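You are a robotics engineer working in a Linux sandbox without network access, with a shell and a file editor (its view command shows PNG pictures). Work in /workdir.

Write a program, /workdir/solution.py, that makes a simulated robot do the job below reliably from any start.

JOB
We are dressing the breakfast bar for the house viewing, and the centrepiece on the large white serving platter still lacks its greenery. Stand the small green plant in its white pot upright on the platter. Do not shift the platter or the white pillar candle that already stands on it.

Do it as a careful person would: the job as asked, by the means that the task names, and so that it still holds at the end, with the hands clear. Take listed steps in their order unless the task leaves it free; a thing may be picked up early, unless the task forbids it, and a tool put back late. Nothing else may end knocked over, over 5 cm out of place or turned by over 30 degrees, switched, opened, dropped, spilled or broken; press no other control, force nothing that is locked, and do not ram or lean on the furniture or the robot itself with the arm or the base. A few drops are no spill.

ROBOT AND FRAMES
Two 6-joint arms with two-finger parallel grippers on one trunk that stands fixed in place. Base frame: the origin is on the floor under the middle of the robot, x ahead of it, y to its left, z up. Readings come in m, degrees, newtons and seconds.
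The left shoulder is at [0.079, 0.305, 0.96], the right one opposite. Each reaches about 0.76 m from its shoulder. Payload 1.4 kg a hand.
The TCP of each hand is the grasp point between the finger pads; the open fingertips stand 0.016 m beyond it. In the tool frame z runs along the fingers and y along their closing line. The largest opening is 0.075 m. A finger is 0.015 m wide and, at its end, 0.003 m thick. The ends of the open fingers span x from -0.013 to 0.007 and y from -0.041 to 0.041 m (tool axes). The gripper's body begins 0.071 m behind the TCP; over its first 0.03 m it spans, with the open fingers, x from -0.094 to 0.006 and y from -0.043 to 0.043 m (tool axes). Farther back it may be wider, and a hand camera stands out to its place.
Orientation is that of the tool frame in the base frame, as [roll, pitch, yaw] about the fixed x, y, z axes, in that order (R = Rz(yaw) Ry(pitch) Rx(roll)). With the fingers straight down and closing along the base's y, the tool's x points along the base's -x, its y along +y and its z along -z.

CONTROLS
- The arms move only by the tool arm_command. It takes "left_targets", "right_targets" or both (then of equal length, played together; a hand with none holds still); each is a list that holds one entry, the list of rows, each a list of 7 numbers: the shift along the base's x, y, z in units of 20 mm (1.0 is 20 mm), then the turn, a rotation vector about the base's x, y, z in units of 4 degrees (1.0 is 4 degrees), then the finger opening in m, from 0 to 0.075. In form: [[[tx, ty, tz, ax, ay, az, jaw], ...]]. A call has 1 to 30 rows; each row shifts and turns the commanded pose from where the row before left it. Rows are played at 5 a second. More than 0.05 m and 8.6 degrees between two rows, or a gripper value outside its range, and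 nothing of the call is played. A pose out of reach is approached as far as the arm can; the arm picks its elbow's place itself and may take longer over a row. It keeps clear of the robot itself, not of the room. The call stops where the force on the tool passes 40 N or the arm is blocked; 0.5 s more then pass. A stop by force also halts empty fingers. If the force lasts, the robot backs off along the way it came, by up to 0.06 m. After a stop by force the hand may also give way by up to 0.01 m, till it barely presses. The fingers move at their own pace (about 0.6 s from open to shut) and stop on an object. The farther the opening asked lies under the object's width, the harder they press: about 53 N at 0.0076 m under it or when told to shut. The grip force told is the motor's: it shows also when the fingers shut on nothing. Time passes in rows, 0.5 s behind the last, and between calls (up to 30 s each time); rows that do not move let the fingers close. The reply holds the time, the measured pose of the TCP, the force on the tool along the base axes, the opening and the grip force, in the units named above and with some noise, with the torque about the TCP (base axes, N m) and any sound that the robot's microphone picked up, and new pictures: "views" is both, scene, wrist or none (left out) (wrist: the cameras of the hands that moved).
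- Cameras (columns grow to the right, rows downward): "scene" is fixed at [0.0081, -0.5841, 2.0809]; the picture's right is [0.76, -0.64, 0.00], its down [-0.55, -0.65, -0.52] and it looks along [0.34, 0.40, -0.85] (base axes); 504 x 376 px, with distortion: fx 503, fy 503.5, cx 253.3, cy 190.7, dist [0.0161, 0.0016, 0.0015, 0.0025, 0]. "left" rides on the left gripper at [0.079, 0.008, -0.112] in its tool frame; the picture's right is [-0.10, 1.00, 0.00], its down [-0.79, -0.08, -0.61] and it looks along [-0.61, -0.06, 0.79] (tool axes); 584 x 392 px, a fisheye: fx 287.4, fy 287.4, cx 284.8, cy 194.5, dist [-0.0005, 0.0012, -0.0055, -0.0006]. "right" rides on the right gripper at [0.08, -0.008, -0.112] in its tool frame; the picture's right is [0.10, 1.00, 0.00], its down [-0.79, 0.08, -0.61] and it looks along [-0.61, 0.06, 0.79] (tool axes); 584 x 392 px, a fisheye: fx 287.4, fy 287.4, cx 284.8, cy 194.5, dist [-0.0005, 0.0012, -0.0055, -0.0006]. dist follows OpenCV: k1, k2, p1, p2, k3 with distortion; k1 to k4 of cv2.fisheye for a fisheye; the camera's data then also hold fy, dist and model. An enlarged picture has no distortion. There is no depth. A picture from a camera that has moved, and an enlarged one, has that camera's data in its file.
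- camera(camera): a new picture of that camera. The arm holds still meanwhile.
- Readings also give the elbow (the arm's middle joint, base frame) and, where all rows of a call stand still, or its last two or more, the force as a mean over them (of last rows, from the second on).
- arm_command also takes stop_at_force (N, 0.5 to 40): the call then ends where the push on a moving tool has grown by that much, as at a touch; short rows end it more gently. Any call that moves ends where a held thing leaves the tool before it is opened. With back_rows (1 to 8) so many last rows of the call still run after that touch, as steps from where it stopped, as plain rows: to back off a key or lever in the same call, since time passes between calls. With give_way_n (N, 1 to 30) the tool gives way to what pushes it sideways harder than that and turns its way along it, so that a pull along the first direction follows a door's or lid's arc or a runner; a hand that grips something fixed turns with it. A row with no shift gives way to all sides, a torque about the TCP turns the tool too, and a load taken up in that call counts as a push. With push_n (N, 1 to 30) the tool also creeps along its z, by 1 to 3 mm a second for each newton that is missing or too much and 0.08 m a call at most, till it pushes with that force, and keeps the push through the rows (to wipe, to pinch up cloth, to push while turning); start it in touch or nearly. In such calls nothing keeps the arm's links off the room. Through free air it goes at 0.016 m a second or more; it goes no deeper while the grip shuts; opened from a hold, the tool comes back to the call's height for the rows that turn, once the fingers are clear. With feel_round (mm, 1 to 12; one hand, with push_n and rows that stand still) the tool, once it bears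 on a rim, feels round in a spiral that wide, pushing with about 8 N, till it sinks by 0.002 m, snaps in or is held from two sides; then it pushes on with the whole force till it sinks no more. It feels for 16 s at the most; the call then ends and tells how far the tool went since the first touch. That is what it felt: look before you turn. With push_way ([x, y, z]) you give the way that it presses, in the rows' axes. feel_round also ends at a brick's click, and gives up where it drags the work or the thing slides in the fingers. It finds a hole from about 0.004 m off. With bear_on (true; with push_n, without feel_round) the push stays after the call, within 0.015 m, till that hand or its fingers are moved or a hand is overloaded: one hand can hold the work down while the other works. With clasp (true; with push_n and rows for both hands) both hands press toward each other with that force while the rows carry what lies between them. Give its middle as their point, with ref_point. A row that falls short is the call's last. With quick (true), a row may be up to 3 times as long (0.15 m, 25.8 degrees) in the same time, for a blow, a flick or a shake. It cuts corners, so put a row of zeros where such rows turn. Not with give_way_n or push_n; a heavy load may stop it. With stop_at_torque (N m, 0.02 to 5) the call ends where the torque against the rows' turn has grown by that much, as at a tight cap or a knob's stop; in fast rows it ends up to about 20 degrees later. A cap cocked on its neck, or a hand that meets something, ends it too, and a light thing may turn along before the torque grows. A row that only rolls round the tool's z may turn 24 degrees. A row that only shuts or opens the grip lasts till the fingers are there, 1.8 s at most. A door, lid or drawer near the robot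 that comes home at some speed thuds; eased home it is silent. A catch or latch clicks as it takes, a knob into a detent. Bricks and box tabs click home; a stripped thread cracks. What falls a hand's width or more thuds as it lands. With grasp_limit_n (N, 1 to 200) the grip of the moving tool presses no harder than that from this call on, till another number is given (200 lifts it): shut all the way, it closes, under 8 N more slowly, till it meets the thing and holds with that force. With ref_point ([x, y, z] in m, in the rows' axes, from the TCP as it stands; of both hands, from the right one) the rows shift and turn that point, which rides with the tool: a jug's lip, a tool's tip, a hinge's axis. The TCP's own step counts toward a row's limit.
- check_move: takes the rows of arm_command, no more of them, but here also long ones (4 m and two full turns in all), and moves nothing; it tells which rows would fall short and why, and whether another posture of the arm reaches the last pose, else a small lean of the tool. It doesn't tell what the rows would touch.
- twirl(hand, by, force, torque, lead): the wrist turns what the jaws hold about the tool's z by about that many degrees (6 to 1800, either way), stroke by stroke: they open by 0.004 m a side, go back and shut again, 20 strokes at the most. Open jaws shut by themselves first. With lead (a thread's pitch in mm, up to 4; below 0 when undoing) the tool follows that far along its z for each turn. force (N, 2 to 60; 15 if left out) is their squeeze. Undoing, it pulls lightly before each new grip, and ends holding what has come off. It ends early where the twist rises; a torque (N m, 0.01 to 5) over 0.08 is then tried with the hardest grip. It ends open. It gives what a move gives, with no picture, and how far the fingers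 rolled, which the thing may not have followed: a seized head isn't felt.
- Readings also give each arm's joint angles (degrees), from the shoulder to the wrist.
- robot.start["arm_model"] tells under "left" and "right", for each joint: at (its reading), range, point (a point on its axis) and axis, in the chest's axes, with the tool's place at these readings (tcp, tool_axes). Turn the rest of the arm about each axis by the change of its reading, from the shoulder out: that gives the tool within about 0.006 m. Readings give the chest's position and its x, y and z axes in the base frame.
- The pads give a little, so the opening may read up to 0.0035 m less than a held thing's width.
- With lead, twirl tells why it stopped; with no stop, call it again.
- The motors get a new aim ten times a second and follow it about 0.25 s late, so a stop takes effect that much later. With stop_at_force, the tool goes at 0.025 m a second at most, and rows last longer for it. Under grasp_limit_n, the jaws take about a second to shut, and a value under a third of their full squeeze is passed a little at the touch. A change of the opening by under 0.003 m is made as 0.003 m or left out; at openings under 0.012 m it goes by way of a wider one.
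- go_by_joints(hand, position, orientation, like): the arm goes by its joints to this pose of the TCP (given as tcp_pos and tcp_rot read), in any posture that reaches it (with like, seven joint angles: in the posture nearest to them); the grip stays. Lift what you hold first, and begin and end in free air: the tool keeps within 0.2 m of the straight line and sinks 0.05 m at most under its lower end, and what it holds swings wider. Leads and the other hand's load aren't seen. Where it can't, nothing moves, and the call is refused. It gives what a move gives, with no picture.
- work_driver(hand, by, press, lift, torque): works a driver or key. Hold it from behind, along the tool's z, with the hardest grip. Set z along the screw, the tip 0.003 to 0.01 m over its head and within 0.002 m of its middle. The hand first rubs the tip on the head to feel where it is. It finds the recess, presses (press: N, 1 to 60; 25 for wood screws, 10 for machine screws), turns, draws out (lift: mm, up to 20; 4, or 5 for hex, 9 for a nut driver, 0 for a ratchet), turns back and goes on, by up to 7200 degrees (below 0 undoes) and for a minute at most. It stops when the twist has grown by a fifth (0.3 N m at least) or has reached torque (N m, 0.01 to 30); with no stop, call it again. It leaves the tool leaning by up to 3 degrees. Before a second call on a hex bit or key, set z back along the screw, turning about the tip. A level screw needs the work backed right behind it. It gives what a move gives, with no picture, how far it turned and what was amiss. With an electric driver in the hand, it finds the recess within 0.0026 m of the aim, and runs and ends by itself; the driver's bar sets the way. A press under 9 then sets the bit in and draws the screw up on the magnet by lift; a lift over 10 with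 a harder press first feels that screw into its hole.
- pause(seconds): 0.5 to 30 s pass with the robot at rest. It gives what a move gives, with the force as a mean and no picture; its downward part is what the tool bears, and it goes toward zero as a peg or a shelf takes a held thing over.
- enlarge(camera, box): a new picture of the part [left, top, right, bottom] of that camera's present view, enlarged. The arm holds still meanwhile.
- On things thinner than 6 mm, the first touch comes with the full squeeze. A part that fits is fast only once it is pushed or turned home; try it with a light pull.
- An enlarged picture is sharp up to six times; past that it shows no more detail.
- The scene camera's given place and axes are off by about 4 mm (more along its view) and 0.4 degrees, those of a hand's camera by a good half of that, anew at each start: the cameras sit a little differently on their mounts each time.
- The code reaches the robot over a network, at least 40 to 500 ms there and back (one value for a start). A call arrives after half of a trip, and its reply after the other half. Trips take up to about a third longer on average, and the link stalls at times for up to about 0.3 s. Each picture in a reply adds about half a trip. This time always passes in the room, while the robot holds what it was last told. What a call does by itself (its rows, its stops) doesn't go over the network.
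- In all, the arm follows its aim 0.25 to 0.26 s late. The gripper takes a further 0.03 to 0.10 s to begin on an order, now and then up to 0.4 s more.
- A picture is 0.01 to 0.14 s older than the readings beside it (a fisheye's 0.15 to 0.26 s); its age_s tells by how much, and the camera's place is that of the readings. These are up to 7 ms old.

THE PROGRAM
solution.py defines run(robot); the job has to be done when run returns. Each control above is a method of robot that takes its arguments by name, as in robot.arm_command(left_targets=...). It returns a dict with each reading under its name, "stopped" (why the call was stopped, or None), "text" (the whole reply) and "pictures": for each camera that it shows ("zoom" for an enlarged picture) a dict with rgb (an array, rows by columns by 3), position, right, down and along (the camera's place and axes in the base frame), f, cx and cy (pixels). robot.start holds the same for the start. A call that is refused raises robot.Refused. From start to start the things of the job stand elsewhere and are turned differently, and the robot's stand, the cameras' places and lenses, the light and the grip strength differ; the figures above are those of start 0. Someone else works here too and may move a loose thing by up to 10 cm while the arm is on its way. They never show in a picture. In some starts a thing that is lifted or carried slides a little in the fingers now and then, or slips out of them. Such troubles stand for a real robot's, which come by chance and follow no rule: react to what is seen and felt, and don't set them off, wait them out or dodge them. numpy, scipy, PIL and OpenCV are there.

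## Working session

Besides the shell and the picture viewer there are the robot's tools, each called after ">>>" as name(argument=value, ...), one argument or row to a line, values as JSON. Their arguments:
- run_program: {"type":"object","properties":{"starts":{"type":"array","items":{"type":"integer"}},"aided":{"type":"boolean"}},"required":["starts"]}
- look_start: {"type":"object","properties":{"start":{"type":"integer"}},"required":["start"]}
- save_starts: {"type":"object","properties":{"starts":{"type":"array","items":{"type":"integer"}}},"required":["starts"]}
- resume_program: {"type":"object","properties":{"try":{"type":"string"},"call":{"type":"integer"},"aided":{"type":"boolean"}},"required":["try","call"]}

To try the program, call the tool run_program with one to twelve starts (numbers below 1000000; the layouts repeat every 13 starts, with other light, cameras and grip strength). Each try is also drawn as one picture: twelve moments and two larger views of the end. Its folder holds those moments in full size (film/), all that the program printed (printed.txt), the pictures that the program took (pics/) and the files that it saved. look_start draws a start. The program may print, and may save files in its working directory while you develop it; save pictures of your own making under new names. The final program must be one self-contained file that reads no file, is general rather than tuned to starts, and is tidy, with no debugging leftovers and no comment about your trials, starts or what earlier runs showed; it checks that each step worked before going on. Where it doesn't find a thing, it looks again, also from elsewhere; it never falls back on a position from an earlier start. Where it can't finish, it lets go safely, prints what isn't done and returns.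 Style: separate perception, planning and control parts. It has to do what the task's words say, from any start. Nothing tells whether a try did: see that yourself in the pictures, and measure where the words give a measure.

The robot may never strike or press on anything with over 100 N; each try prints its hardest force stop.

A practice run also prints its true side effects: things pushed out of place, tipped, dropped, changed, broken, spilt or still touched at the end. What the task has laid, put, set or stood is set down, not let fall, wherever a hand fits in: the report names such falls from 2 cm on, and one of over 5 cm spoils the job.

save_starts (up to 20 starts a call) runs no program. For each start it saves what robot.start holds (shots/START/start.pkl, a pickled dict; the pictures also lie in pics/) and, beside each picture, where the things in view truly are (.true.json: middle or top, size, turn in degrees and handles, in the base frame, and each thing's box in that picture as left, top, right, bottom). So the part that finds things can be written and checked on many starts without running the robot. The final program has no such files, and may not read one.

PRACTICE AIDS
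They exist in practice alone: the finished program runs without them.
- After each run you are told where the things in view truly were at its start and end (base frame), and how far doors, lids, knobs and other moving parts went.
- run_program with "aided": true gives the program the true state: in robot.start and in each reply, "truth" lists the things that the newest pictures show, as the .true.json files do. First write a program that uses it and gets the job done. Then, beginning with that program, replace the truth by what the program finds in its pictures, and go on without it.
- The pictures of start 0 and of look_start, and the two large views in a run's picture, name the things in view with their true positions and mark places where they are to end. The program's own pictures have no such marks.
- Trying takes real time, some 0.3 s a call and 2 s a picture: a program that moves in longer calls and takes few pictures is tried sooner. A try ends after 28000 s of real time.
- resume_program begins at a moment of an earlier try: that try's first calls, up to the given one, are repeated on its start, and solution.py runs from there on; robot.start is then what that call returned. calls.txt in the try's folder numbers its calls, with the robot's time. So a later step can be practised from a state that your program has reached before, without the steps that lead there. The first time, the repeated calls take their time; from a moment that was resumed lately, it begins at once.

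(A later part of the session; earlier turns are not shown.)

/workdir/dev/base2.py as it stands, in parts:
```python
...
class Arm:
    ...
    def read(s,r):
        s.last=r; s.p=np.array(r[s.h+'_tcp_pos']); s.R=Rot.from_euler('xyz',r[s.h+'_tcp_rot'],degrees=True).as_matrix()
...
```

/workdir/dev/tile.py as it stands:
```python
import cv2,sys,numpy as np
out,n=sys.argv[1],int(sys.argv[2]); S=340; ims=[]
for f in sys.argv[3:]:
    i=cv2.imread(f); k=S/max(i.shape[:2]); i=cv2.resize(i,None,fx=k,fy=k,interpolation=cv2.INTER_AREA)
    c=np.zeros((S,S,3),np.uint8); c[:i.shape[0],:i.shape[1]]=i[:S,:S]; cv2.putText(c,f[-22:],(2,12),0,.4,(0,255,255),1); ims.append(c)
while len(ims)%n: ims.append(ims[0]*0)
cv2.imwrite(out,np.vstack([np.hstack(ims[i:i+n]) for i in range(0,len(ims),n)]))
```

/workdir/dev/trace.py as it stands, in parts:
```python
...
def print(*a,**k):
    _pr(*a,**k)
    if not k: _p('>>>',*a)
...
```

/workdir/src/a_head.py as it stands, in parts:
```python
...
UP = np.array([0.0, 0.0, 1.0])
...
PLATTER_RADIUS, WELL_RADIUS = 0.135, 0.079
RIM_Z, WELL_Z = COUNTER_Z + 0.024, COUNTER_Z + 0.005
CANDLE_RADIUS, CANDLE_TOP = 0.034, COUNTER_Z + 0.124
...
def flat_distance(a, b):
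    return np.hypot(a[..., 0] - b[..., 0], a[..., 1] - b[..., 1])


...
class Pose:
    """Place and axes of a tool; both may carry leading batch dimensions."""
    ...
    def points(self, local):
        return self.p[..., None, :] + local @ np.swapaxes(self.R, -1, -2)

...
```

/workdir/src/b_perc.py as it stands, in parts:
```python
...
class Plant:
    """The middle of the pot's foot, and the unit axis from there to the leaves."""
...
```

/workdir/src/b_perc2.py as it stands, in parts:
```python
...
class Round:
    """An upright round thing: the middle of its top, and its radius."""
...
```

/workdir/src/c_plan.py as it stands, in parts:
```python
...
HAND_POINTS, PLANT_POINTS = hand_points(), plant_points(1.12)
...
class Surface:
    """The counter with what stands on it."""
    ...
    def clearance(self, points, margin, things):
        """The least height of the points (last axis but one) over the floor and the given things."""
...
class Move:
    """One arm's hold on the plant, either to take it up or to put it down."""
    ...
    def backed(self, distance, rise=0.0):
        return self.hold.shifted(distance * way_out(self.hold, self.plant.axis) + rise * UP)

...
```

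>>> run_program(
  starts=[1000,1001,1002,1003,1004,1005,1006,1007,1008,1009,1010,1011],
)

```text
start 1000: the program ran to its end; ended at 89 s after 53 calls; force stops 0; side effects: none; picture: runs/054_start1000/film.png
truly, at the start (base frame, m): small pot plant middle [0.542, 0.068, 0.955], turned -18.0 degrees; serving platter middle [0.57, -0.27, 0.912], turned -90.0 degrees; pillar candle middle [0.57, -0.318, 0.964], turned -90.0 degrees; coaster middle [0.66, 0.21, 0.903], turned -90.0 degrees; teaspoon middle [0.715, 0.36, 0.907], turned -82.0 degrees; bar cupboard left door middle [0.388, 0.544, 0.492], turned to 0.0 degrees (shut 0.0, open 92.0)
truly, at the end (base frame, m): small pot plant middle [0.555, -0.228, 0.96], turned -58.0 degrees; serving platter middle [0.57, -0.27, 0.912], turned -90.0 degrees; pillar candle middle [0.57, -0.318, 0.964], turned -90.0 degrees
truly, parts that move: bar cupboard left door turns from 0 (shut) to 92 (open) degrees: 0 at the start, 0 to 0 on the way, 0 at the end
Done: the plant stands on the platter.

start 1001: the program ran to its end; ended at 198 s after 96 calls; force stops 0; side effects: none; picture: runs/054_start1001/film.png
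truly, at the start (base frame, m): small pot plant middle [0.641, 0.074, 0.955], turned 164.0 degrees; serving platter middle [0.57, -0.17, 0.912], turned -90.0 degrees; pillar candle middle [0.57, -0.218, 0.964], turned -90.0 degrees; coaster middle [0.66, 0.31, 0.903], turned -90.0 degrees; tealight middle [0.66, 0.19, 0.908], turned -90.0 degrees; teaspoon middle [0.715, 0.46, 0.907], turned -82.0 degrees; bar cupboard right door middle [0.388, 0.194, 0.492], turned to 0.0 degrees (shut 0.0, open 92.0)
truly, at the end (base frame, m): small pot plant middle [0.557, -0.118, 0.96], turned 114.0 degrees; serving platter middle [0.57, -0.17, 0.912], turned -90.0 degrees; pillar candle middle [0.57, -0.218, 0.964], turned -90.0 degrees
truly, parts that move: bar cupboard right door turns from 0 (shut) to 92 (open) degrees: 0 at the start, 0 to 0 on the way, 0 at the end
Trying again: the plant is not where it was seen.
Trying again: the plant is not where it was seen.
Done: the plant stands on the platter.

start 1002: the program ran to its end; ended at 119 s after 55 calls; force stops 0; side effects: none; picture: runs/054_start1002/film.png
truly, at the start (base frame, m): small pot plant middle [0.669, 0.183, 0.955], turned -171.0 degrees; serving platter middle [0.57, -0.07, 0.912], turned -90.0 degrees; pillar candle middle [0.57, -0.118, 0.964], turned -90.0 degrees; coaster middle [0.66, 0.41, 0.903], turned -90.0 degrees; tealight middle [0.66, 0.29, 0.908], turned -90.0 degrees; bar cupboard right door middle [0.388, 0.294, 0.492], turned to 0.0 degrees (shut 0.0, open 92.0)
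truly, at the end (base frame, m): small pot plant middle [0.55, -0.025, 0.96], turned 164.0 degrees; serving platter middle [0.57, -0.07, 0.912], turned -90.0 degrees; pillar candle middle [0.57, -0.118, 0.964], turned -90.0 degrees
truly, parts that move: bar cupboard right door turns from 0 (shut) to 92 (open) degrees: 0 at the start, 0 to 0 on the way, 0 at the end
Done: the plant stands on the platter.

start 1003: the program ran to its end; ended at 88 s after 49 calls; force stops 0; side effects: none; picture: runs/054_start1003/film.png
truly, at the start (base frame, m): small pot plant middle [0.42, 0.138, 0.955], turned -64.0 degrees; serving platter middle [0.52, -0.12, 0.912], turned -90.0 degrees; pillar candle middle [0.52, -0.168, 0.964], turned -90.0 degrees; tealight middle [0.61, 0.24, 0.908], turned -90.0 degrees; coaster middle [0.61, 0.36, 0.903], turned -90.0 degrees; teaspoon middle [0.665, 0.51, 0.907], turned -82.0 degrees
truly, at the end (base frame, m): small pot plant middle [0.51, -0.085, 0.96], turned -67.0 degrees; serving platter middle [0.52, -0.12, 0.912], turned -90.0 degrees; pillar candle middle [0.52, -0.168, 0.964], turned -90.0 degrees; coaster middle [0.61, 0.36, 0.903], turned -90.0 degrees; tealight middle [0.61, 0.24, 0.908], turned -90.0 degrees; teaspoon middle [0.665, 0.51, 0.907], turned -82.0 degrees
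Done: the plant stands on the platter.

start 1004: the program ran to its end; ended at 176 s after 80 calls; force stops 0; side effects: none; picture: runs/054_start1004/film.png
truly, at the start (base frame, m): small pot plant middle [0.443, 0.053, 0.955], turned -173.0 degrees; serving platter middle [0.57, -0.22, 0.912], turned -90.0 degrees; pillar candle middle [0.57, -0.268, 0.964], turned -90.0 degrees; coaster middle [0.66, 0.26, 0.903], turned -90.0 degrees; teaspoon middle [0.715, 0.41, 0.907], turned -82.0 degrees; tealight middle [0.66, 0.14, 0.908], turned -90.0 degrees
truly, at the end (base frame, m): small pot plant middle [0.517, -0.175, 0.96], turned 167.0 degrees; serving platter middle [0.57, -0.22, 0.912], turned -90.0 degrees; pillar candle middle [0.57, -0.268, 0.964], turned -90.0 degrees
Done: the plant stands on the platter.

start 1005: the program ran to its end; ended at 117 s after 52 calls; force stops 0; side effects: none; picture: runs/054_start1005/film.png
truly, at the start (base frame, m): small pot plant middle [0.488, 0.301, 0.955], turned -138.0 degrees; serving platter middle [0.57, -0.07, 0.912], turned -90.0 degrees; pillar candle middle [0.57, -0.118, 0.964], turned -90.0 degrees; coaster middle [0.66, 0.41, 0.903], turned -90.0 degrees; bar cupboard left door middle [0.388, 0.744, 0.492], turned to 0.0 degrees (shut 0.0, open 92.0)
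truly, at the end (base frame, m): small pot plant middle [0.544, -0.026, 0.96], turned -153.0 degrees; serving platter middle [0.57, -0.07, 0.912], turned -90.0 degrees; pillar candle middle [0.57, -0.118, 0.964], turned -90.0 degrees
truly, parts that move: bar cupboard left door turns from 0 (shut) to 92 (open) degrees: 0 at the start, 0 to 0 on the way, 0 at the end
Done: the plant stands on the platter.

start 1006: the program ran to its end; ended at 90 s after 53 calls; force stops 0; side effects: none; picture: runs/054_start1006/film.png
truly, at the start (base frame, m): small pot plant middle [0.479, 0.115, 0.955], turned 0.0 degrees; serving platter middle [0.57, -0.17, 0.912], turned -90.0 degrees; pillar candle middle [0.57, -0.218, 0.964], turned -90.0 degrees; coaster middle [0.66, 0.31, 0.903], turned -90.0 degrees; tealight middle [0.66, 0.19, 0.908], turned -90.0 degrees; teaspoon middle [0.715, 0.46, 0.907], turned -82.0 degrees; bar cupboard right door middle [0.388, 0.194, 0.492], turned to 0.0 degrees (shut 0.0, open 92.0)
truly, at the end (base frame, m): small pot plant middle [0.565, -0.125, 0.96], turned -30.0 degrees; serving platter middle [0.57, -0.17, 0.912], turned -90.0 degrees; pillar candle middle [0.57, -0.218, 0.964], turned -90.0 degrees
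truly, parts that move: bar cupboard right door turns from 0 (shut) to 92 (open) degrees: 0 at the start, 0 to 0 on the way, 0 at the end
Done: the plant stands on the platter.

start 1007: the program ran to its end; ended at 159 s after 75 calls; force stops 0; side effects: none; picture: runs/054_start1007/film.png
truly, at the start (base frame, m): small pot plant middle [0.548, 0.048, 0.955], turned 170.0 degrees; serving platter middle [0.52, -0.22, 0.912], turned -90.0 degrees; pillar candle middle [0.52, -0.268, 0.964], turned -90.0 degrees; coaster middle [0.61, 0.26, 0.903], turned -90.0 degrees; tealight middle [0.61, 0.14, 0.908], turned -90.0 degrees; teaspoon middle [0.665, 0.41, 0.907], turned -82.0 degrees
truly, at the end (base frame, m): small pot plant middle [0.497, -0.166, 0.96], turned 125.0 degrees; serving platter middle [0.52, -0.22, 0.912], turned -90.0 degrees; pillar candle middle [0.52, -0.268, 0.964], turned -90.0 degrees; coaster middle [0.61, 0.26, 0.903], turned -90.0 degrees; teaspoon middle [0.665, 0.41, 0.907], turned -82.0 degrees
Done: the plant stands on the platter.

start 1008: the program ran to its end; ended at 129 s after 74 calls; force stops 0; side effects: none; picture: runs/054_start1008/film.png
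truly, at the start (base frame, m): small pot plant middle [0.547, 0.161, 0.955], turned 84.0 degrees; serving platter middle [0.57, -0.17, 0.912], turned -90.0 degrees; pillar candle middle [0.57, -0.218, 0.964], turned -90.0 degrees; tealight middle [0.66, 0.19, 0.908], turned -90.0 degrees; coaster middle [0.66, 0.31, 0.903], turned -90.0 degrees; bar cupboard right door middle [0.388, 0.194, 0.492], turned to 0.0 degrees (shut 0.0, open 92.0)
truly, at the end (base frame, m): small pot plant middle [0.548, -0.118, 0.96], turned 59.0 degrees; serving platter middle [0.57, -0.17, 0.912], turned -90.0 degrees; pillar candle middle [0.57, -0.218, 0.964], turned -90.0 degrees; coaster middle [0.66, 0.31, 0.903], turned -90.0 degrees; tealight middle [0.66, 0.19, 0.908], turned -90.0 degrees
truly, parts that move: bar cupboard right door turns from 0 (shut) to 92 (open) degrees: 0 at the start, 0 to 0 on the way, 0 at the end
Done: the plant stands on the platter.

start 1009: the program ran to its end; ended at 79 s after 47 calls; force stops 0; side effects: none; picture: runs/054_start1009/film.png
truly, at the start (base frame, m): small pot plant middle [0.481, 0.025, 0.955], turned -147.0 degrees; serving platter middle [0.57, -0.22, 0.912], turned -90.0 degrees; pillar candle middle [0.57, -0.268, 0.964], turned -90.0 degrees; coaster middle [0.66, 0.26, 0.903], turned -90.0 degrees; teaspoon middle [0.715, 0.41, 0.907], turned -82.0 degrees; tealight middle [0.66, 0.14, 0.908], turned -90.0 degrees
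truly, at the end (base frame, m): small pot plant middle [0.531, -0.182, 0.96], turned -171.0 degrees; serving platter middle [0.57, -0.22, 0.912], turned -90.0 degrees; pillar candle middle [0.57, -0.268, 0.964], turned -90.0 degrees
Done: the plant stands on the platter.

start 1010: the program ran to its end; ended at 127 s after 68 calls; force stops 0; side effects: none; picture: runs/054_start1010/film.png
truly, at the start (base frame, m): small pot plant middle [0.472, 0.019, 0.955], turned -92.0 degrees; serving platter middle [0.57, -0.27, 0.912], turned -90.0 degrees; pillar candle middle [0.57, -0.318, 0.964], turned -90.0 degrees; coaster middle [0.66, 0.21, 0.903], turned -90.0 degrees; teaspoon middle [0.715, 0.36, 0.907], turned -82.0 degrees; bar cupboard left door middle [0.388, 0.544, 0.492], turned to 0.0 degrees (shut 0.0, open 92.0)
truly, at the end (base frame, m): small pot plant middle [0.557, -0.222, 0.96], turned -141.0 degrees; serving platter middle [0.57, -0.27, 0.912], turned -90.0 degrees; pillar candle middle [0.57, -0.318, 0.964], turned -90.0 degrees
truly, parts that move: bar cupboard left door turns from 0 (shut) to 92 (open) degrees: 0 at the start, 0 to 0 on the way, 0 at the end
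Trying again: stopped in row 1 (right hand): the held thing left the tool; the commanded pose is now the measured one.
Done: the plant stands on the platter.

start 1011: the program ran to its end; ended at 94 s after 51 calls; force stops 0; side effects: none; picture: runs/054_start1011/film.png
truly, at the start (base frame, m): small pot plant middle [0.433, 0.135, 0.955], turned 95.0 degrees; serving platter middle [0.57, -0.12, 0.912], turned -90.0 degrees; pillar candle middle [0.57, -0.168, 0.964], turned -90.0 degrees; coaster middle [0.66, 0.36, 0.903], turned -90.0 degrees; tealight middle [0.66, 0.24, 0.908], turned -90.0 degrees; bar cupboard right door middle [0.388, 0.244, 0.492], turned to 0.0 degrees (shut 0.0, open 92.0); teaspoon middle [0.715, 0.51, 0.907], turned -82.0 degrees
truly, at the end (base frame, m): small pot plant middle [0.54, -0.066, 0.96], turned 79.0 degrees; serving platter middle [0.57, -0.12, 0.912], turned -90.0 degrees; pillar candle middle [0.57, -0.168, 0.964], turned -90.0 degrees
truly, parts that move: bar cupboard right door turns from 0 (shut) to 92 (open) degrees: 0 at the start, 0 to 0 on the way, 0 at the end
Done: the plant stands on the platter.
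```

View /workdir/runs/054_start1010/film.png

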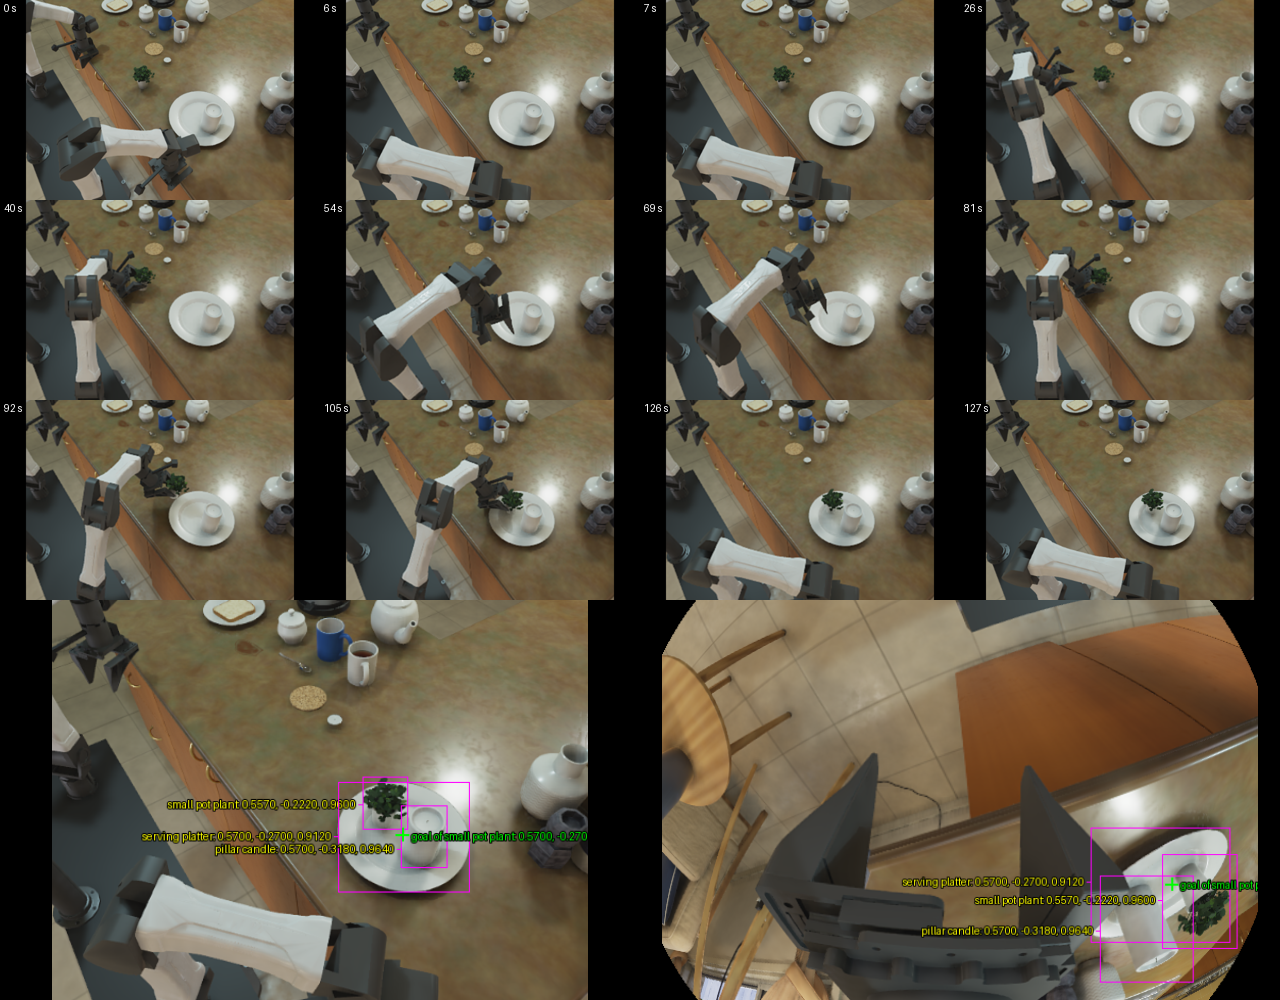

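```bash
cd /workdir; cp solution.py bak/solution_054.py; cat runs/040_start184/trace.txt | sed -n 1,70p | cut -c1-200; cat runs/053_start184/printed.txt | head; ls runs/053_start184
```

```text
  3   5s sight_platter 0.92 0.91 [ 524.6 -115.1]
  4   5s sight_platter 0.93 0.92 [ 524.6 -114.8]
  4   5s sight_candle 0.73 [  2. -46.]
  6   5s sight_plant 0.72 0.95 n32 (419 147) tilt 0/162 | true 416 145 z0 yaw -64 tilt 0
  7   5s find_trinkets [(308, 420)]
  7   5s pick l lean 43 h 40 s 4 hd -96 roll -0 slack 27 cost 8.7 (419 147) tilt 0/162
  7   5s pick l lean 43 h 40 s 4 hd -96 roll -0 slack 27 cost 8.7 (419 147) tilt 0/162
 11  21s sight_plant 0.15 0.34 n1 (417 145) tilt 0/163 | true 392 56 z-21 yaw -54 tilt 74
 11  21s >>> Trying again: the plant is not where it was seen.
 15  29s sight_plant 0.77 0.96 n32 (390 63) tilt 73/34 | true 392 56 z-21 yaw -54 tilt 74
 15  29s pick l lean 40 h 39 s 4 hd -111 roll 14 slack 9 cost 15.0 (390 63) tilt 73/34
 15  29s pick l lean 40 h 39 s 4 hd -111 roll 14 slack 9 cost 15.0 (390 63) tilt 73/34
 19  41s sight_plant 0.84 0.85 n5 (389 66) tilt 74/38 | true 392 56 z-21 yaw -54 tilt 74
 19  41s learn [0.1 0.6 0.5 0.6 1.4 0. ] [-0.4 -0.5]
 19  41s pick l lean 37 h 40 s 4 hd -111 roll 13 slack 9 cost 13.2 (389 66) tilt 74/38
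 21  47s sight_crown [-0.7 -3.   8.4] w0.81 h0.71 | true 392 56 z-21 yaw -54 tilt 74
 22  48s settle miss [ 0.1 -1.2 -0.2] 0.2 F [-0. -0.  2.]
 23  50s set_jaw gap 54.1
 24  50s sight_crown [ 2.2 -5.3  7.4] w0.83 h0.74 | true 395 58 z-21 yaw -48 tilt 74
 24  50s __init__ firm True
 24  50s put [lean 36 h 38 s 4] room -12 estz -22 l lean 45 h 51 s -2 hd 20 roll 0 slack 4 cost 8.7 (511 -63) tilt 0/0
 26  53s sight_crown [ 1.  -4.8  9.9] w0.84 h0.74 | true 392 59 z11 yaw -48 tilt 73
 26  53s update gap 54.1 dz 0.0 tilt 75
 26  53s put [lean 36 h 38 s 4] room 21 estz 10 l lean 45 h 51 s -2 hd 20 roll 0 slack 4 cost 8.6 (511 -63) tilt 0/0
 28  56s sight_crown [-1.6 -7.1  8.2] w0.84 h0.74 | true 451 34 z22 yaw -54 tilt 53
 28  56s update gap 54.1 dz 0.0 tilt 55
 28  56s put [lean 36 h 38 s 4] room 32 estz 24 l lean 45 h 51 s -2 hd 20 roll 0 slack 4 cost 8.4 (511 -63) tilt 0/0
 30  60s sight_platter 0.51 0.70 [ 524.6 -114.9]
 30  60s learn [-0.2  0.5  0.5  0.8  1.2  0.5] [-0.5  1.9]
 31  60s sight_crown [-3.8 -8.5  5.9] w0.84 h0.74 | true 499 -6 z41 yaw -59 tilt 33
 31  60s update gap 54.1 dz 0.4 tilt 35
 31  60s put [lean 36 h 38 s 5] room 20 estz 44 l lean 45 h 51 s -1 hd 20 roll 0 slack 4 cost 8.9 (511 -63) tilt 0/0
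 33  64s sight_platter 0.48 0.68 [ 524.6 -114.9]
 33  64s learn [-0.4  0.4  0.5  1.   1.2 -0.1] [1.8 3.3]
 34  64s sight_crown [-5.1 -9.2  3.1] w0.84 h0.73 | true 521 -41 z31 yaw -61 tilt 16
 34  64s update gap 54.1 dz 1.2 tilt 18
 34  64s put [lean 36 h 39 s 5] room 19 estz 37 l lean 45 h 52 s -1 hd 20 roll 0 slack 4 cost 9.0 (511 -63) tilt 0/0
 36  67s sight_platter 0.37 0.57 [ 524.6 -114.8]
 36  67s learn [-0.4  0.4  0.6  1.   1.1 -0.3] [3.5 3.4]
 37  67s sight_crown [-6.1 -9.8  1.6] w0.84 h0.73 | true 520 -68 z35 yaw -61 tilt 7
 37  67s update gap 54.1 dz 0.8 tilt 10
 37  67s put [lean 35 h 38 s 5] room 22 estz 41 l lean 44 h 51 s -1 hd 20 roll 0 slack 5 cost 8.9 (511 -63) tilt 0/0
 40  71s sight_crown [-5.5 -9.6  1.2] w0.84 h0.73 | true 520 -66 z8 yaw -61 tilt 7
 40  71s update gap 54.1 dz 0.8 tilt 9
 40  71s release  | true 520 -66 z8 yaw -61 tilt 7 lag -0.8 F [0. 0. 0.]
 41  73s set_jaw gap 61.2
 43  77s set_jaw gap 75.0
 47  91s sight_platter 0.68 0.89 [ 524.7 -114.8]
 47  91s learn [-0.5  0.   0.6  1.   0.5 -1.4] [ 3.1 -1.6]
 49  91s sight_crown [23.  29.9  7.6] w0.59 h0.53 | true 551 -78 z-15 yaw -88 tilt 72
 53 101s sight_plant 0.29 0.41 n32 (617 -51) tilt 6/-149 | true 551 -78 z-15 yaw -88 tilt 72
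 56 115s sight_platter 0.45 0.82 [ 524.6 -114.8]
 56 115s learn [ 0.  -0.5 -0.3 -0.9  0.5 -0.4] [-0.4 -0.1]
 58 115s sight_plant 0.63 0.81 n32 (553 -68) tilt 72/1 | true 551 -78 z-15 yaw -88 tilt 72
 58 115s pick r lean -160 h 40 s -0 hd 1 roll -0 slack 35 cost 28.5 (553 -68) tilt 72/1
 58 115s pick r lean -160 h 40 s -0 hd 1 roll -0 slack 35 cost 28.5 (553 -68) tilt 72/1
 60 121s sight_platter 0.45 0.76 [ 524.7 -114.9]
 60 121s learn [ 0.2 -0.5 -0.3 -0.7  0.3 -1.3] [-0.6  1.6]
 62 121s sight_plant 0.67 0.92 n5 (551 -67) tilt 71/2 | true 551 -78 z-15 yaw -88 tilt 72
 62 121s learn [ 0.2 -0.4 -0.2 -0.6  0.4 -1.5] [0.4 2.1]
 62 121s pick r lean -160 h 40 s -0 hd 2 roll -0 slack 40 cost 28.4 (551 -67) tilt 71/2
 64 126s sight_platter 0.57 0.78 [ 524.6 -114.9]
 64 126s learn [ 0.2 -0.5 -0.3 -0.2  0.2 -1.8] [1.3 4.6]
 66 126s sight_plant 0.60 0.82 n5 (551 -67) tilt 71/1 | true 551 -78 z-15 yaw -88 tilt 72
 66 126s learn [ 0.2 -0.4 -0.3 -0.2  0.2 -1.8] [1.5 4.5]
 66 126s pick r lean -160 h 40 s -0 hd 1 roll -0 slack 40 cost 28.0 (551 -67) tilt 71/1
 68 131s sight_crown [ -5.1 -19.   16.4] w0.57 h0.48 | true 551 -78 z-15 yaw -88 tilt 72
 69 132s settle miss [-1.4  0.4  0.2] 0.2 F [-6. -2. -1.]
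 70 134s set_jaw gap 54.9
 71 134s __init__ firm True
Traceback (most recent call last):
  File "solution.py", line 5, in run
    print([round(x*1000) for x in t['centre']],t['yaw'],t['tilt'],r['left_tcp_pos'],r['right_tcp_pos'])
                                                                  ~^^^^^^^^^^^^^^^^
KeyError: 'left_tcp_pos'
calls.txt
film
film.png
pics
printed.txt
solution.py
```

```bash
cd /workdir; cat runs/052_start184/solution.py | tail -40; echo ------; cat runs/052_start184/printed.txt; echo -----; tail -32 runs/049_start212/solution.py; sed -n 38,46p runs/040_start184/calls.txt | cut -c1-400
```

```text
def run(robot):
    for c in ('left','right','scene'):
        r=robot.camera(camera=c)
    t=[t for t in r['truth'] if t['name'].startswith('small pot')][0]
    print([round(x*1000) for x in t['centre']],t['yaw'],t['tilt'],r['left_tcp_pos'],r['right_tcp_pos'])
------
Traceback (most recent call last):
  File "solution.py", line 5, in run
    print([round(x*1000) for x in t['centre']],t['yaw'],t['tilt'],r['left_tcp_pos'],r['right_tcp_pos'])
                                                                  ~^^^^^^^^^^^^^^^^
KeyError: 'left_tcp_pos'
-----
def _vd(v): return dict(rgb=v.rgb,position=v.eye,right=v.axes[0],down=v.axes[1],along=v.axes[2],f=v.focal[0],fy=v.focal[1],cx=v.centre[0],cy=v.centre[1],dist=v.dist,model='fisheye' if v.fisheye else None)
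_D=[]
def _dump(kind,**k):
    _D.append(dict(kind=kind,n=_T.get('n',0),truth=_thing(_T['truth'],'small pot'),**k))
    with open('dump.pkl','ab') as f: pickle.dump(_D[-1],f)
_wrap(_G,'sight_crown',lambda r,v,p:_dump('crown',view=_vd(v),foot=p.foot,axis=p.axis))
_wrap(Load,'__init__',lambda r,l,*x:'firm %s'%l.is_firm)
_wrap(Planner,'rake',lambda r,s,p:str(r and '%s pitch %.0f hook %s pull %s'%(r.arm.hand[0],np.degrees(np.arcsin(-r.hook.R[2,2])),r.hook.p*1000,r.pull*1000))+_pl(p))
_wrap(Load,'update',lambda r,l,v:_dump('held',view=_vd(v),tool=(l.arm.pose.p,l.arm.pose.R),grip=(l.grip.p,l.grip.R),gap=l.arm.gap) or 'gap %.1f dz %.1f tilt %.0f'%(l.arm.gap*1000,(l.arm.pose_at(l.joints,0).p[2]-l.level)*1000,held_plant(l.arm.pose,l.grip).tilt))
_pl0=Arm.follow
def _play(a,*x,**k):
    try: _pl0(a,*x,**k)
    except Setback as e:
        r=_T['r']; h=a.hand
        _p('FAIL aim',a.aim.p*1000,'q',np.degrees(a.kinematics.solve(a.aim)[0]),'got',a.reading.p*1000,'q',np.degrees(a.joints),'F',r[h+'_force'],str(e)[:50])
        raise
Arm.follow=_play

_dn=Job.draw_nearer
_F={'n':0}
_rh=radial_hand
def _force(j,plant):
    _F['n']+=1
    if _F['n']<=2:
        j.failed_picks=[j.planner.pick(plant)]*3 if j.planner.pick(plant) else []
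        cap=60
        _G['radial_hand']=lambda h,p:_rh(h,p if p>80 else min(p,cap))
    try: return _dn(j,plant)
    finally:
        _G['radial_hand']=_rh
        if _F['n']<=2: j.failed_picks=[]
Job.draw_nearer=_force
38 69.7 s arm_command
39 71.1 s arm_command
40 71.2 s camera
41 72.8 s arm_command
42 75.7 s arm_command
43 77.3 s arm_command
44 80.5 s arm_command
45 87.4 s arm_command
46 90.6 s arm_command
```

```bash
cd /workdir; cat > dev/rel.py <<'EOF'
import numpy as np
def run(robot):
    H='left'
    def tr(tag,r0):
        r=robot.camera(camera='scene')
        t=[t for t in r['truth'] if t['name'].startswith('small pot')][0]
        print(tag,[round(x*1000,1) for x in t['centre']],t['yaw'],t['tilt'],'tcp',np.round(np.array(r0[H+'_tcp_pos'])*1000,1),r0[H+'_tcp_rot'],'gap',r0[H+'_finger_gap'],r0[H+'_force'])
    def mv(shift,jaw,n=1):
        rows=[[*(np.array(shift)/n/.02),0,0,0,jaw]]*n+[[0,0,0,0,0,0,jaw]]*2
        return robot.arm_command(**{H+'_targets':[[list(map(float,r)) for r in rows]]})
    tr('start',robot.start)
    b=np.array([-np.cos(.35),-np.sin(.35),RISE]); b/=np.linalg.norm(b)
    for j in OPEN: tr('open',mv([0,0,0],j,2))
    for i in range(5): tr('back',mv(b*.007,j,2))
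    tr('wide',mv([0,0,0],.075,2))
    tr('away',mv(b*.05,.075,5))
EOF
(echo "RISE=.27; OPEN=[.0611]"; cat dev/rel.py) > solution.py
```

```text
(no output)
```

>>> resume_program(
  try="040_start184",
  call=39,
  aided=true,
)

```text
start 184: the program ran to its end; ended at 84 s after 17 calls; force stops 0; side effects: none; picture: runs/055_start184/film.png
truly, at the start (base frame, m): small pot plant middle [0.42, 0.138, 0.955], turned -64.0 degrees; serving platter middle [0.52, -0.12, 0.912], turned -90.0 degrees; pillar candle middle [0.52, -0.168, 0.964], turned -90.0 degrees; tealight middle [0.61, 0.24, 0.908], turned -90.0 degrees; coaster middle [0.61, 0.36, 0.903], turned -90.0 degrees; teaspoon middle [0.665, 0.51, 0.907], turned -82.0 degrees
truly, at the end (base frame, m): small pot plant middle [0.516, -0.076, 0.96], turned -62.0 degrees; serving platter middle [0.52, -0.12, 0.912], turned -90.0 degrees; pillar candle middle [0.52, -0.168, 0.964], turned -90.0 degrees; stone candle holder middle [0.734, -0.322, 0.962], turned -68.0 degrees; tealight middle [0.61, 0.24, 0.908], turned -90.0 degrees; squat vase middle [0.818, -0.24, 0.988], turned -90.0 degrees
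start [524.0, -73.0, 963.0] -61.0 7 tcp [507.  -73.7 958.5] [176.7, -45.2, 21.8] gap 0.0541 [0.8, 0.7, 0.7]
open [520.0, -72.0, 961.0] -60.0 2 tcp [507.1 -73.2 958.4] [176.8, -45.5, 21.8] gap 0.0612 [-3.8, 6.8, -1.3]
back [517.0, -75.0, 960.0] -61.0 1 tcp [503.4 -76.2 959.5] [176.7, -46.0, 22.0] gap 0.0612 [1.9, -2.6, 0.8]
back [516.0, -75.0, 960.0] -62.0 0 tcp [497.6 -78.3 960.1] [176.7, -46.6, 22.1] gap 0.0612 [3.7, -7.0, 0.5]
back [516.0, -76.0, 960.0] -62.0 0 tcp [491.7 -81.8 958.7] [176.7, -46.4, 22.1] gap 0.0612 [3.4, -4.1, 1.2]
back [516.0, -76.0, 960.0] -62.0 0 tcp [486.1 -83.4 958.7] [177.0, -46.4, 22.0] gap 0.0612 [3.8, -5.6, 1.0]
back [516.0, -76.0, 960.0] -62.0 0 tcp [480.5 -84.7 960.6] [177.0, -46.9, 22.3] gap 0.0612 [2.5, -2.9, -0.7]
wide [516.0, -76.0, 960.0] -62.0 0 tcp [479.7 -83.8 960.9] [177.1, -46.9, 22.2] gap 0.075 [3.6, -6.3, -1.0]
away [516.0, -76.0, 960.0] -62.0 0 tcp [ 432.2 -102.4  971.5] [177.7, -46.3, 21.2] gap 0.075 [-0.3, 0.9, -2.0]
```

```bash
cd /workdir; cat > solution.py <<'EOF'
def run(robot):
    r0=robot.start
    r=robot.camera(camera='scene')
    t=[t for t in r['truth'] if t['name'].startswith('small pot')][0]
    print([round(x*1000) for x in t['centre']],t['yaw'],t['tilt'],r0['left_tcp_pos'],r0['left_tcp_rot'],r0['left_force'])
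EOF
```

```text
(no output)
```

>>> resume_program(
  try="040_start184",
  call=42,
  aided=true,
)

```text
start 184: the program ran to its end; ended at 76 s after 1 calls; force stops 0; side effects: pot plant tipped; picture: runs/056_start184/film.png
truly, at the start (base frame, m): small pot plant middle [0.42, 0.138, 0.955], turned -64.0 degrees; serving platter middle [0.52, -0.12, 0.912], turned -90.0 degrees; pillar candle middle [0.52, -0.168, 0.964], turned -90.0 degrees; tealight middle [0.61, 0.24, 0.908], turned -90.0 degrees; coaster middle [0.61, 0.36, 0.903], turned -90.0 degrees; teaspoon middle [0.665, 0.51, 0.907], turned -82.0 degrees
truly, at the end (base frame, m): small pot plant middle [0.515, -0.079, 0.963], turned -72.0 degrees; serving platter middle [0.52, -0.12, 0.912], turned -90.0 degrees; pillar candle middle [0.52, -0.168, 0.964], turned -90.0 degrees; tealight middle [0.61, 0.24, 0.908], turned -90.0 degrees; stone candle holder middle [0.734, -0.322, 0.962], turned -68.0 degrees; squat vase middle [0.818, -0.24, 0.988], turned -90.0 degrees; tall vase middle [0.808, -0.381, 1.013], turned -90.0 degrees
[514, -79, 963] -72.0 18 [0.4908, -0.0796, 0.9759] [175.9, -46.4, 22.6] [0.1, 2.7, -2.2]
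```

>>> resume_program(
  try="040_start184",
  call=41,
  aided=true,
)

```text
start 184: the program ran to its end; ended at 73 s after 1 calls; force stops 0; side effects: pot plant is still touched; picture: runs/057_start184/film.png
truly, at the start (base frame, m): small pot plant middle [0.42, 0.138, 0.955], turned -64.0 degrees; serving platter middle [0.52, -0.12, 0.912], turned -90.0 degrees; pillar candle middle [0.52, -0.168, 0.964], turned -90.0 degrees; tealight middle [0.61, 0.24, 0.908], turned -90.0 degrees; coaster middle [0.61, 0.36, 0.903], turned -90.0 degrees; teaspoon middle [0.665, 0.51, 0.907], turned -82.0 degrees
truly, at the end (base frame, m): small pot plant middle [0.519, -0.073, 0.961], turned -60.0 degrees; serving platter middle [0.52, -0.12, 0.912], turned -90.0 degrees; pillar candle middle [0.52, -0.168, 0.964], turned -90.0 degrees; tealight middle [0.61, 0.24, 0.908], turned -90.0 degrees; stone candle holder middle [0.734, -0.322, 0.962], turned -68.0 degrees; squat vase middle [0.818, -0.24, 0.988], turned -90.0 degrees; tall vase middle [0.808, -0.381, 1.013], turned -90.0 degrees; coaster middle [0.61, 0.36, 0.903], turned -90.0 degrees
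[519, -73, 961] -60.0 2 [0.5072, -0.0732, 0.9584] [176.8, -45.5, 21.8] [-2.9, 7.0, -1.1]
```

```bash
cd /workdir; sed -n 178,216p runs/050_start223/trace.txt | cut -c1-190; sed -n 254,268p runs/050_start223/calls.txt | cut -c1-200; cat > dev/t23.py <<'EOF'
import sys; sys.path.insert(0,'/workdir/dev')
import numpy as np
exec(''.join(open('/workdir/src/'+f).read() for f in ('a_head.py','b_perc.py','b_perc2.py','c_plan.py','d_ctrl.py')))
S=Surface(Round(np.array([.5246,-.1148,RIM_Z]),PLATTER_RADIUS),Round(np.array([.5266,-.161,CANDLE_TOP]),CANDLE_RADIUS))
p=Pose(np.array([.5072+.0035,-.0732+.0034,.9584-.003]),Rotation.from_euler('xyz',[176.8,-45.5,21.8],degrees=True).as_matrix())
m=Move(None,p,Plant(p.p,UP),0)
for d in np.linspace(0,.05,8):
    P=m.backed(d).points(HAND_POINTS)
    print(round(d*1000),round(1000*S.clearance(P,.006,())),round(1000*S.clearance(P,.006,S.things)),round(1000*flat_distance(P,S.candle.top).min()))
EOF
python3 dev/t23.py
```

```text
240 582s release  | true 430 78 z-19 yaw -79 tilt 65 lag 13.3 F [-0. -0.  4.]
242 585s set_jaw gap 61.9
244 590s set_jaw gap 74.9
249 600s sight_plant 0.79 0.88 n32 (432 79) tilt 74/-51 | true 444 80 z-22 yaw -109 tilt 68
249 600s pick r lean 40 h 40 s 4 hd 97 roll -19 slack 19 cost 10.1 (432 79) tilt 74/-51
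249 600s pick r lean 40 h 40 s 4 hd 97 roll -19 slack 19 cost 10.1 (432 79) tilt 74/-51
254 616s sight_plant 0.65 0.59 n5 (435 83) tilt 72/-49 | true 444 80 z-22 yaw -109 tilt 68
254 616s learn [ 0.5 -0.4 -0.5  0.5  0.3 -2.1] [-3.3 -4.8]
254 616s pick r lean 40 h 38 s 4 hd 96 roll -21 slack 14 cost 9.9 (435 83) tilt 72/-49
256 622s sight_crown [-3.5  0.4  7.8] w0.97 h0.66 | true 444 80 z-22 yaw -109 tilt 68
259 626s settle miss [-9.  -4.2  0.6] 0.6 F [-7. -3. -0.]
260 629s set_jaw gap 49.7
261 629s sight_crown [-3.3 -1.5  3.6] w0.97 h0.86 | true 442 75 z-22 yaw -106 tilt 68
261 629s __init__ firm True
261 629s put [lean 38 h 37 s 7] room -9 estz -21 r lean 44 h 45 s 3 hd -40 roll 0 slack 25 cost 5.3 (478 -87) tilt 0/0
263 631s sight_crown [-4.5 -2.5  4.4] w0.98 h0.86 | true 436 64 z1 yaw -109 tilt 69
263 631s update gap 49.3 dz 0.0 tilt 71
263 631s put [lean 38 h 37 s 7] room 16 estz 4 r lean 44 h 45 s 3 hd -40 roll 0 slack 25 cost 5.4 (478 -87) tilt 0/0
265 634s MOVED platter [  4. -10.   0.]
265 634s MOVED candle [ 2. -9.  0.]
265 634s sight_crown [  9.8 -11.  -21.3] w0.72 h0.49 | true 453 23 z5 yaw -127 tilt 83
265 634s update gap 48.8 dz 0.0 tilt 90
265 634s put [lean 1 h 33 s 3] room -10 estz 14 r lean 1 h 33 s 3 hd 8 roll -15 slack 24 cost 27.7 (419 84) tilt 68/-30
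267 638s MOVED candle [ 0. -1.  0.]
267 638s sight_crown [ 10.5 -10.6 -21.7] w0.73 h0.49 | true 445 13 z29 yaw -127 tilt 83
267 638s update gap 48.8 dz 0.0 tilt 90
267 638s put [lean 1 h 33 s 3] room 15 estz 38 r lean 1 h 33 s 3 hd 8 roll -15 slack 24 cost 26.1 (419 84) tilt 68/-30
269 642s sight_crown [ 13.4 -14.2 -17.6] w0.73 h0.49 | true 433 41 z2 yaw -109 tilt 70
269 642s update gap 48.8 dz 0.0 tilt 77
269 642s put [lean 0 h 33 s 3] room 13 estz 7 r lean 0 h 33 s 3 hd 8 roll -15 slack 24 cost 25.9 (419 84) tilt 68/-30
271 645s sight_crown [ 15.7 -14.6 -14.2] w0.73 h0.50 | true 424 66 z-7 yaw -98 tilt 61
271 645s update gap 48.8 dz 0.0 tilt 68
271 645s put [lean 1 h 33 s 3] room 13 estz -3 r lean 1 h 33 s 3 hd 8 roll -15 slack 24 cost 25.9 (419 84) tilt 68/-30
274 650s sight_crown [ 15.6 -15.4 -13.8] w0.72 h0.49 | true 428 66 z-16 yaw -98 tilt 60
274 650s update gap 48.8 dz 0.0 tilt 67
274 650s release  | true 428 66 z-16 yaw -98 tilt 60 lag 15.6 F [-0. -1.  3.]
275 652s set_jaw gap 55.6
277 656s set_jaw gap 74.7
283 674s sight_plant 0.73 0.88 n32 (415 58) tilt 75/-47 | true 428 60 z-22 yaw -103 tilt 68
254 616.4 s enlarge
255 621.7 s arm_command
256 621.8 s camera
257 623.6 s arm_command
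258 625.1 s arm_command
259 626.4 s arm_command
260 628.8 s arm_command
261 628.8 s camera
262 631.0 s arm_command
263 631.0 s camera
264 634.0 s arm_command
265 634.1 s camera
266 637.5 s arm_command
267 637.5 s camera
268 641.5 s arm_command
0 1 -22 40
7 1 1 44
14 2 2 48
21 4 4 48
29 9 9 48
36 10 10 49
43 12 12 51
50 18 18 53
```

```bash
cd /workdir; ls runs/050_start223/pics | grep -E "^(25[5-9]|26[0-7])" | grep png; python3 dev/tile.py /tmp/t.png 2 $(ls runs/050_start223/pics/*.png | grep -E "/(256|261|263|265)_")
```

```text
256_left.png
261_left.png
263_left.png
265_left.png
267_left.png
```

```bash
cd /workdir; ls runs/050_start223/pics | grep png | awk 'NR>95 && NR<150' | tr '\n' ' '; echo; sed -n 1,6p runs/050_start223/calls.txt; grep -cE "camera|enlarge" runs/050_start223/calls.txt; awk '$1<=256' runs/050_start223/calls.txt | grep -cE "camera|enlarge"; ls runs/050_start223/pics | grep -c png
```

```text
231_left.png 237_right.png 238_right.png 240_right.png 241_right.png 242_zoom.png 248_left.png 249_left.png 250_zoom.png 252_left.png 253_left.png 254_zoom.png 256_left.png 261_left.png 263_left.png 265_left.png 267_left.png 269_left.png 270_left.png 272_left.png 274_left.png 276_left.png 279_left.png 288_scene.png 289_zoom.png 293_right.png 294_zoom.png 296_right.png 301_right.png 303_right.png 306_right.png 308_right.png 310_right.png 312_right.png 315_right.png 324_scene.png 325_zoom.png 329_right.png 330_zoom.png 332_right.png 333_zoom.png 335_right.png 340_right.png 349_scene.png 350_zoom.png 354_right.png 355_zoom.png 357_right.png 360_right.png 362_right.png 364_right.png 365_right.png 367_right.png 368_right.png 
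1 2.4 s arm_command
2 4.8 s arm_command
3 4.9 s camera
4 5.1 s enlarge
5 5.3 s camera
6 5.4 s enlarge
158
120
161
```

```bash
cd /workdir/runs/050_start223/pics; python3 /workdir/dev/tile.py /tmp/t.png 2 296_right.png 301_right.png 303_right.png 306_right.png
```

```text
(no output)
```

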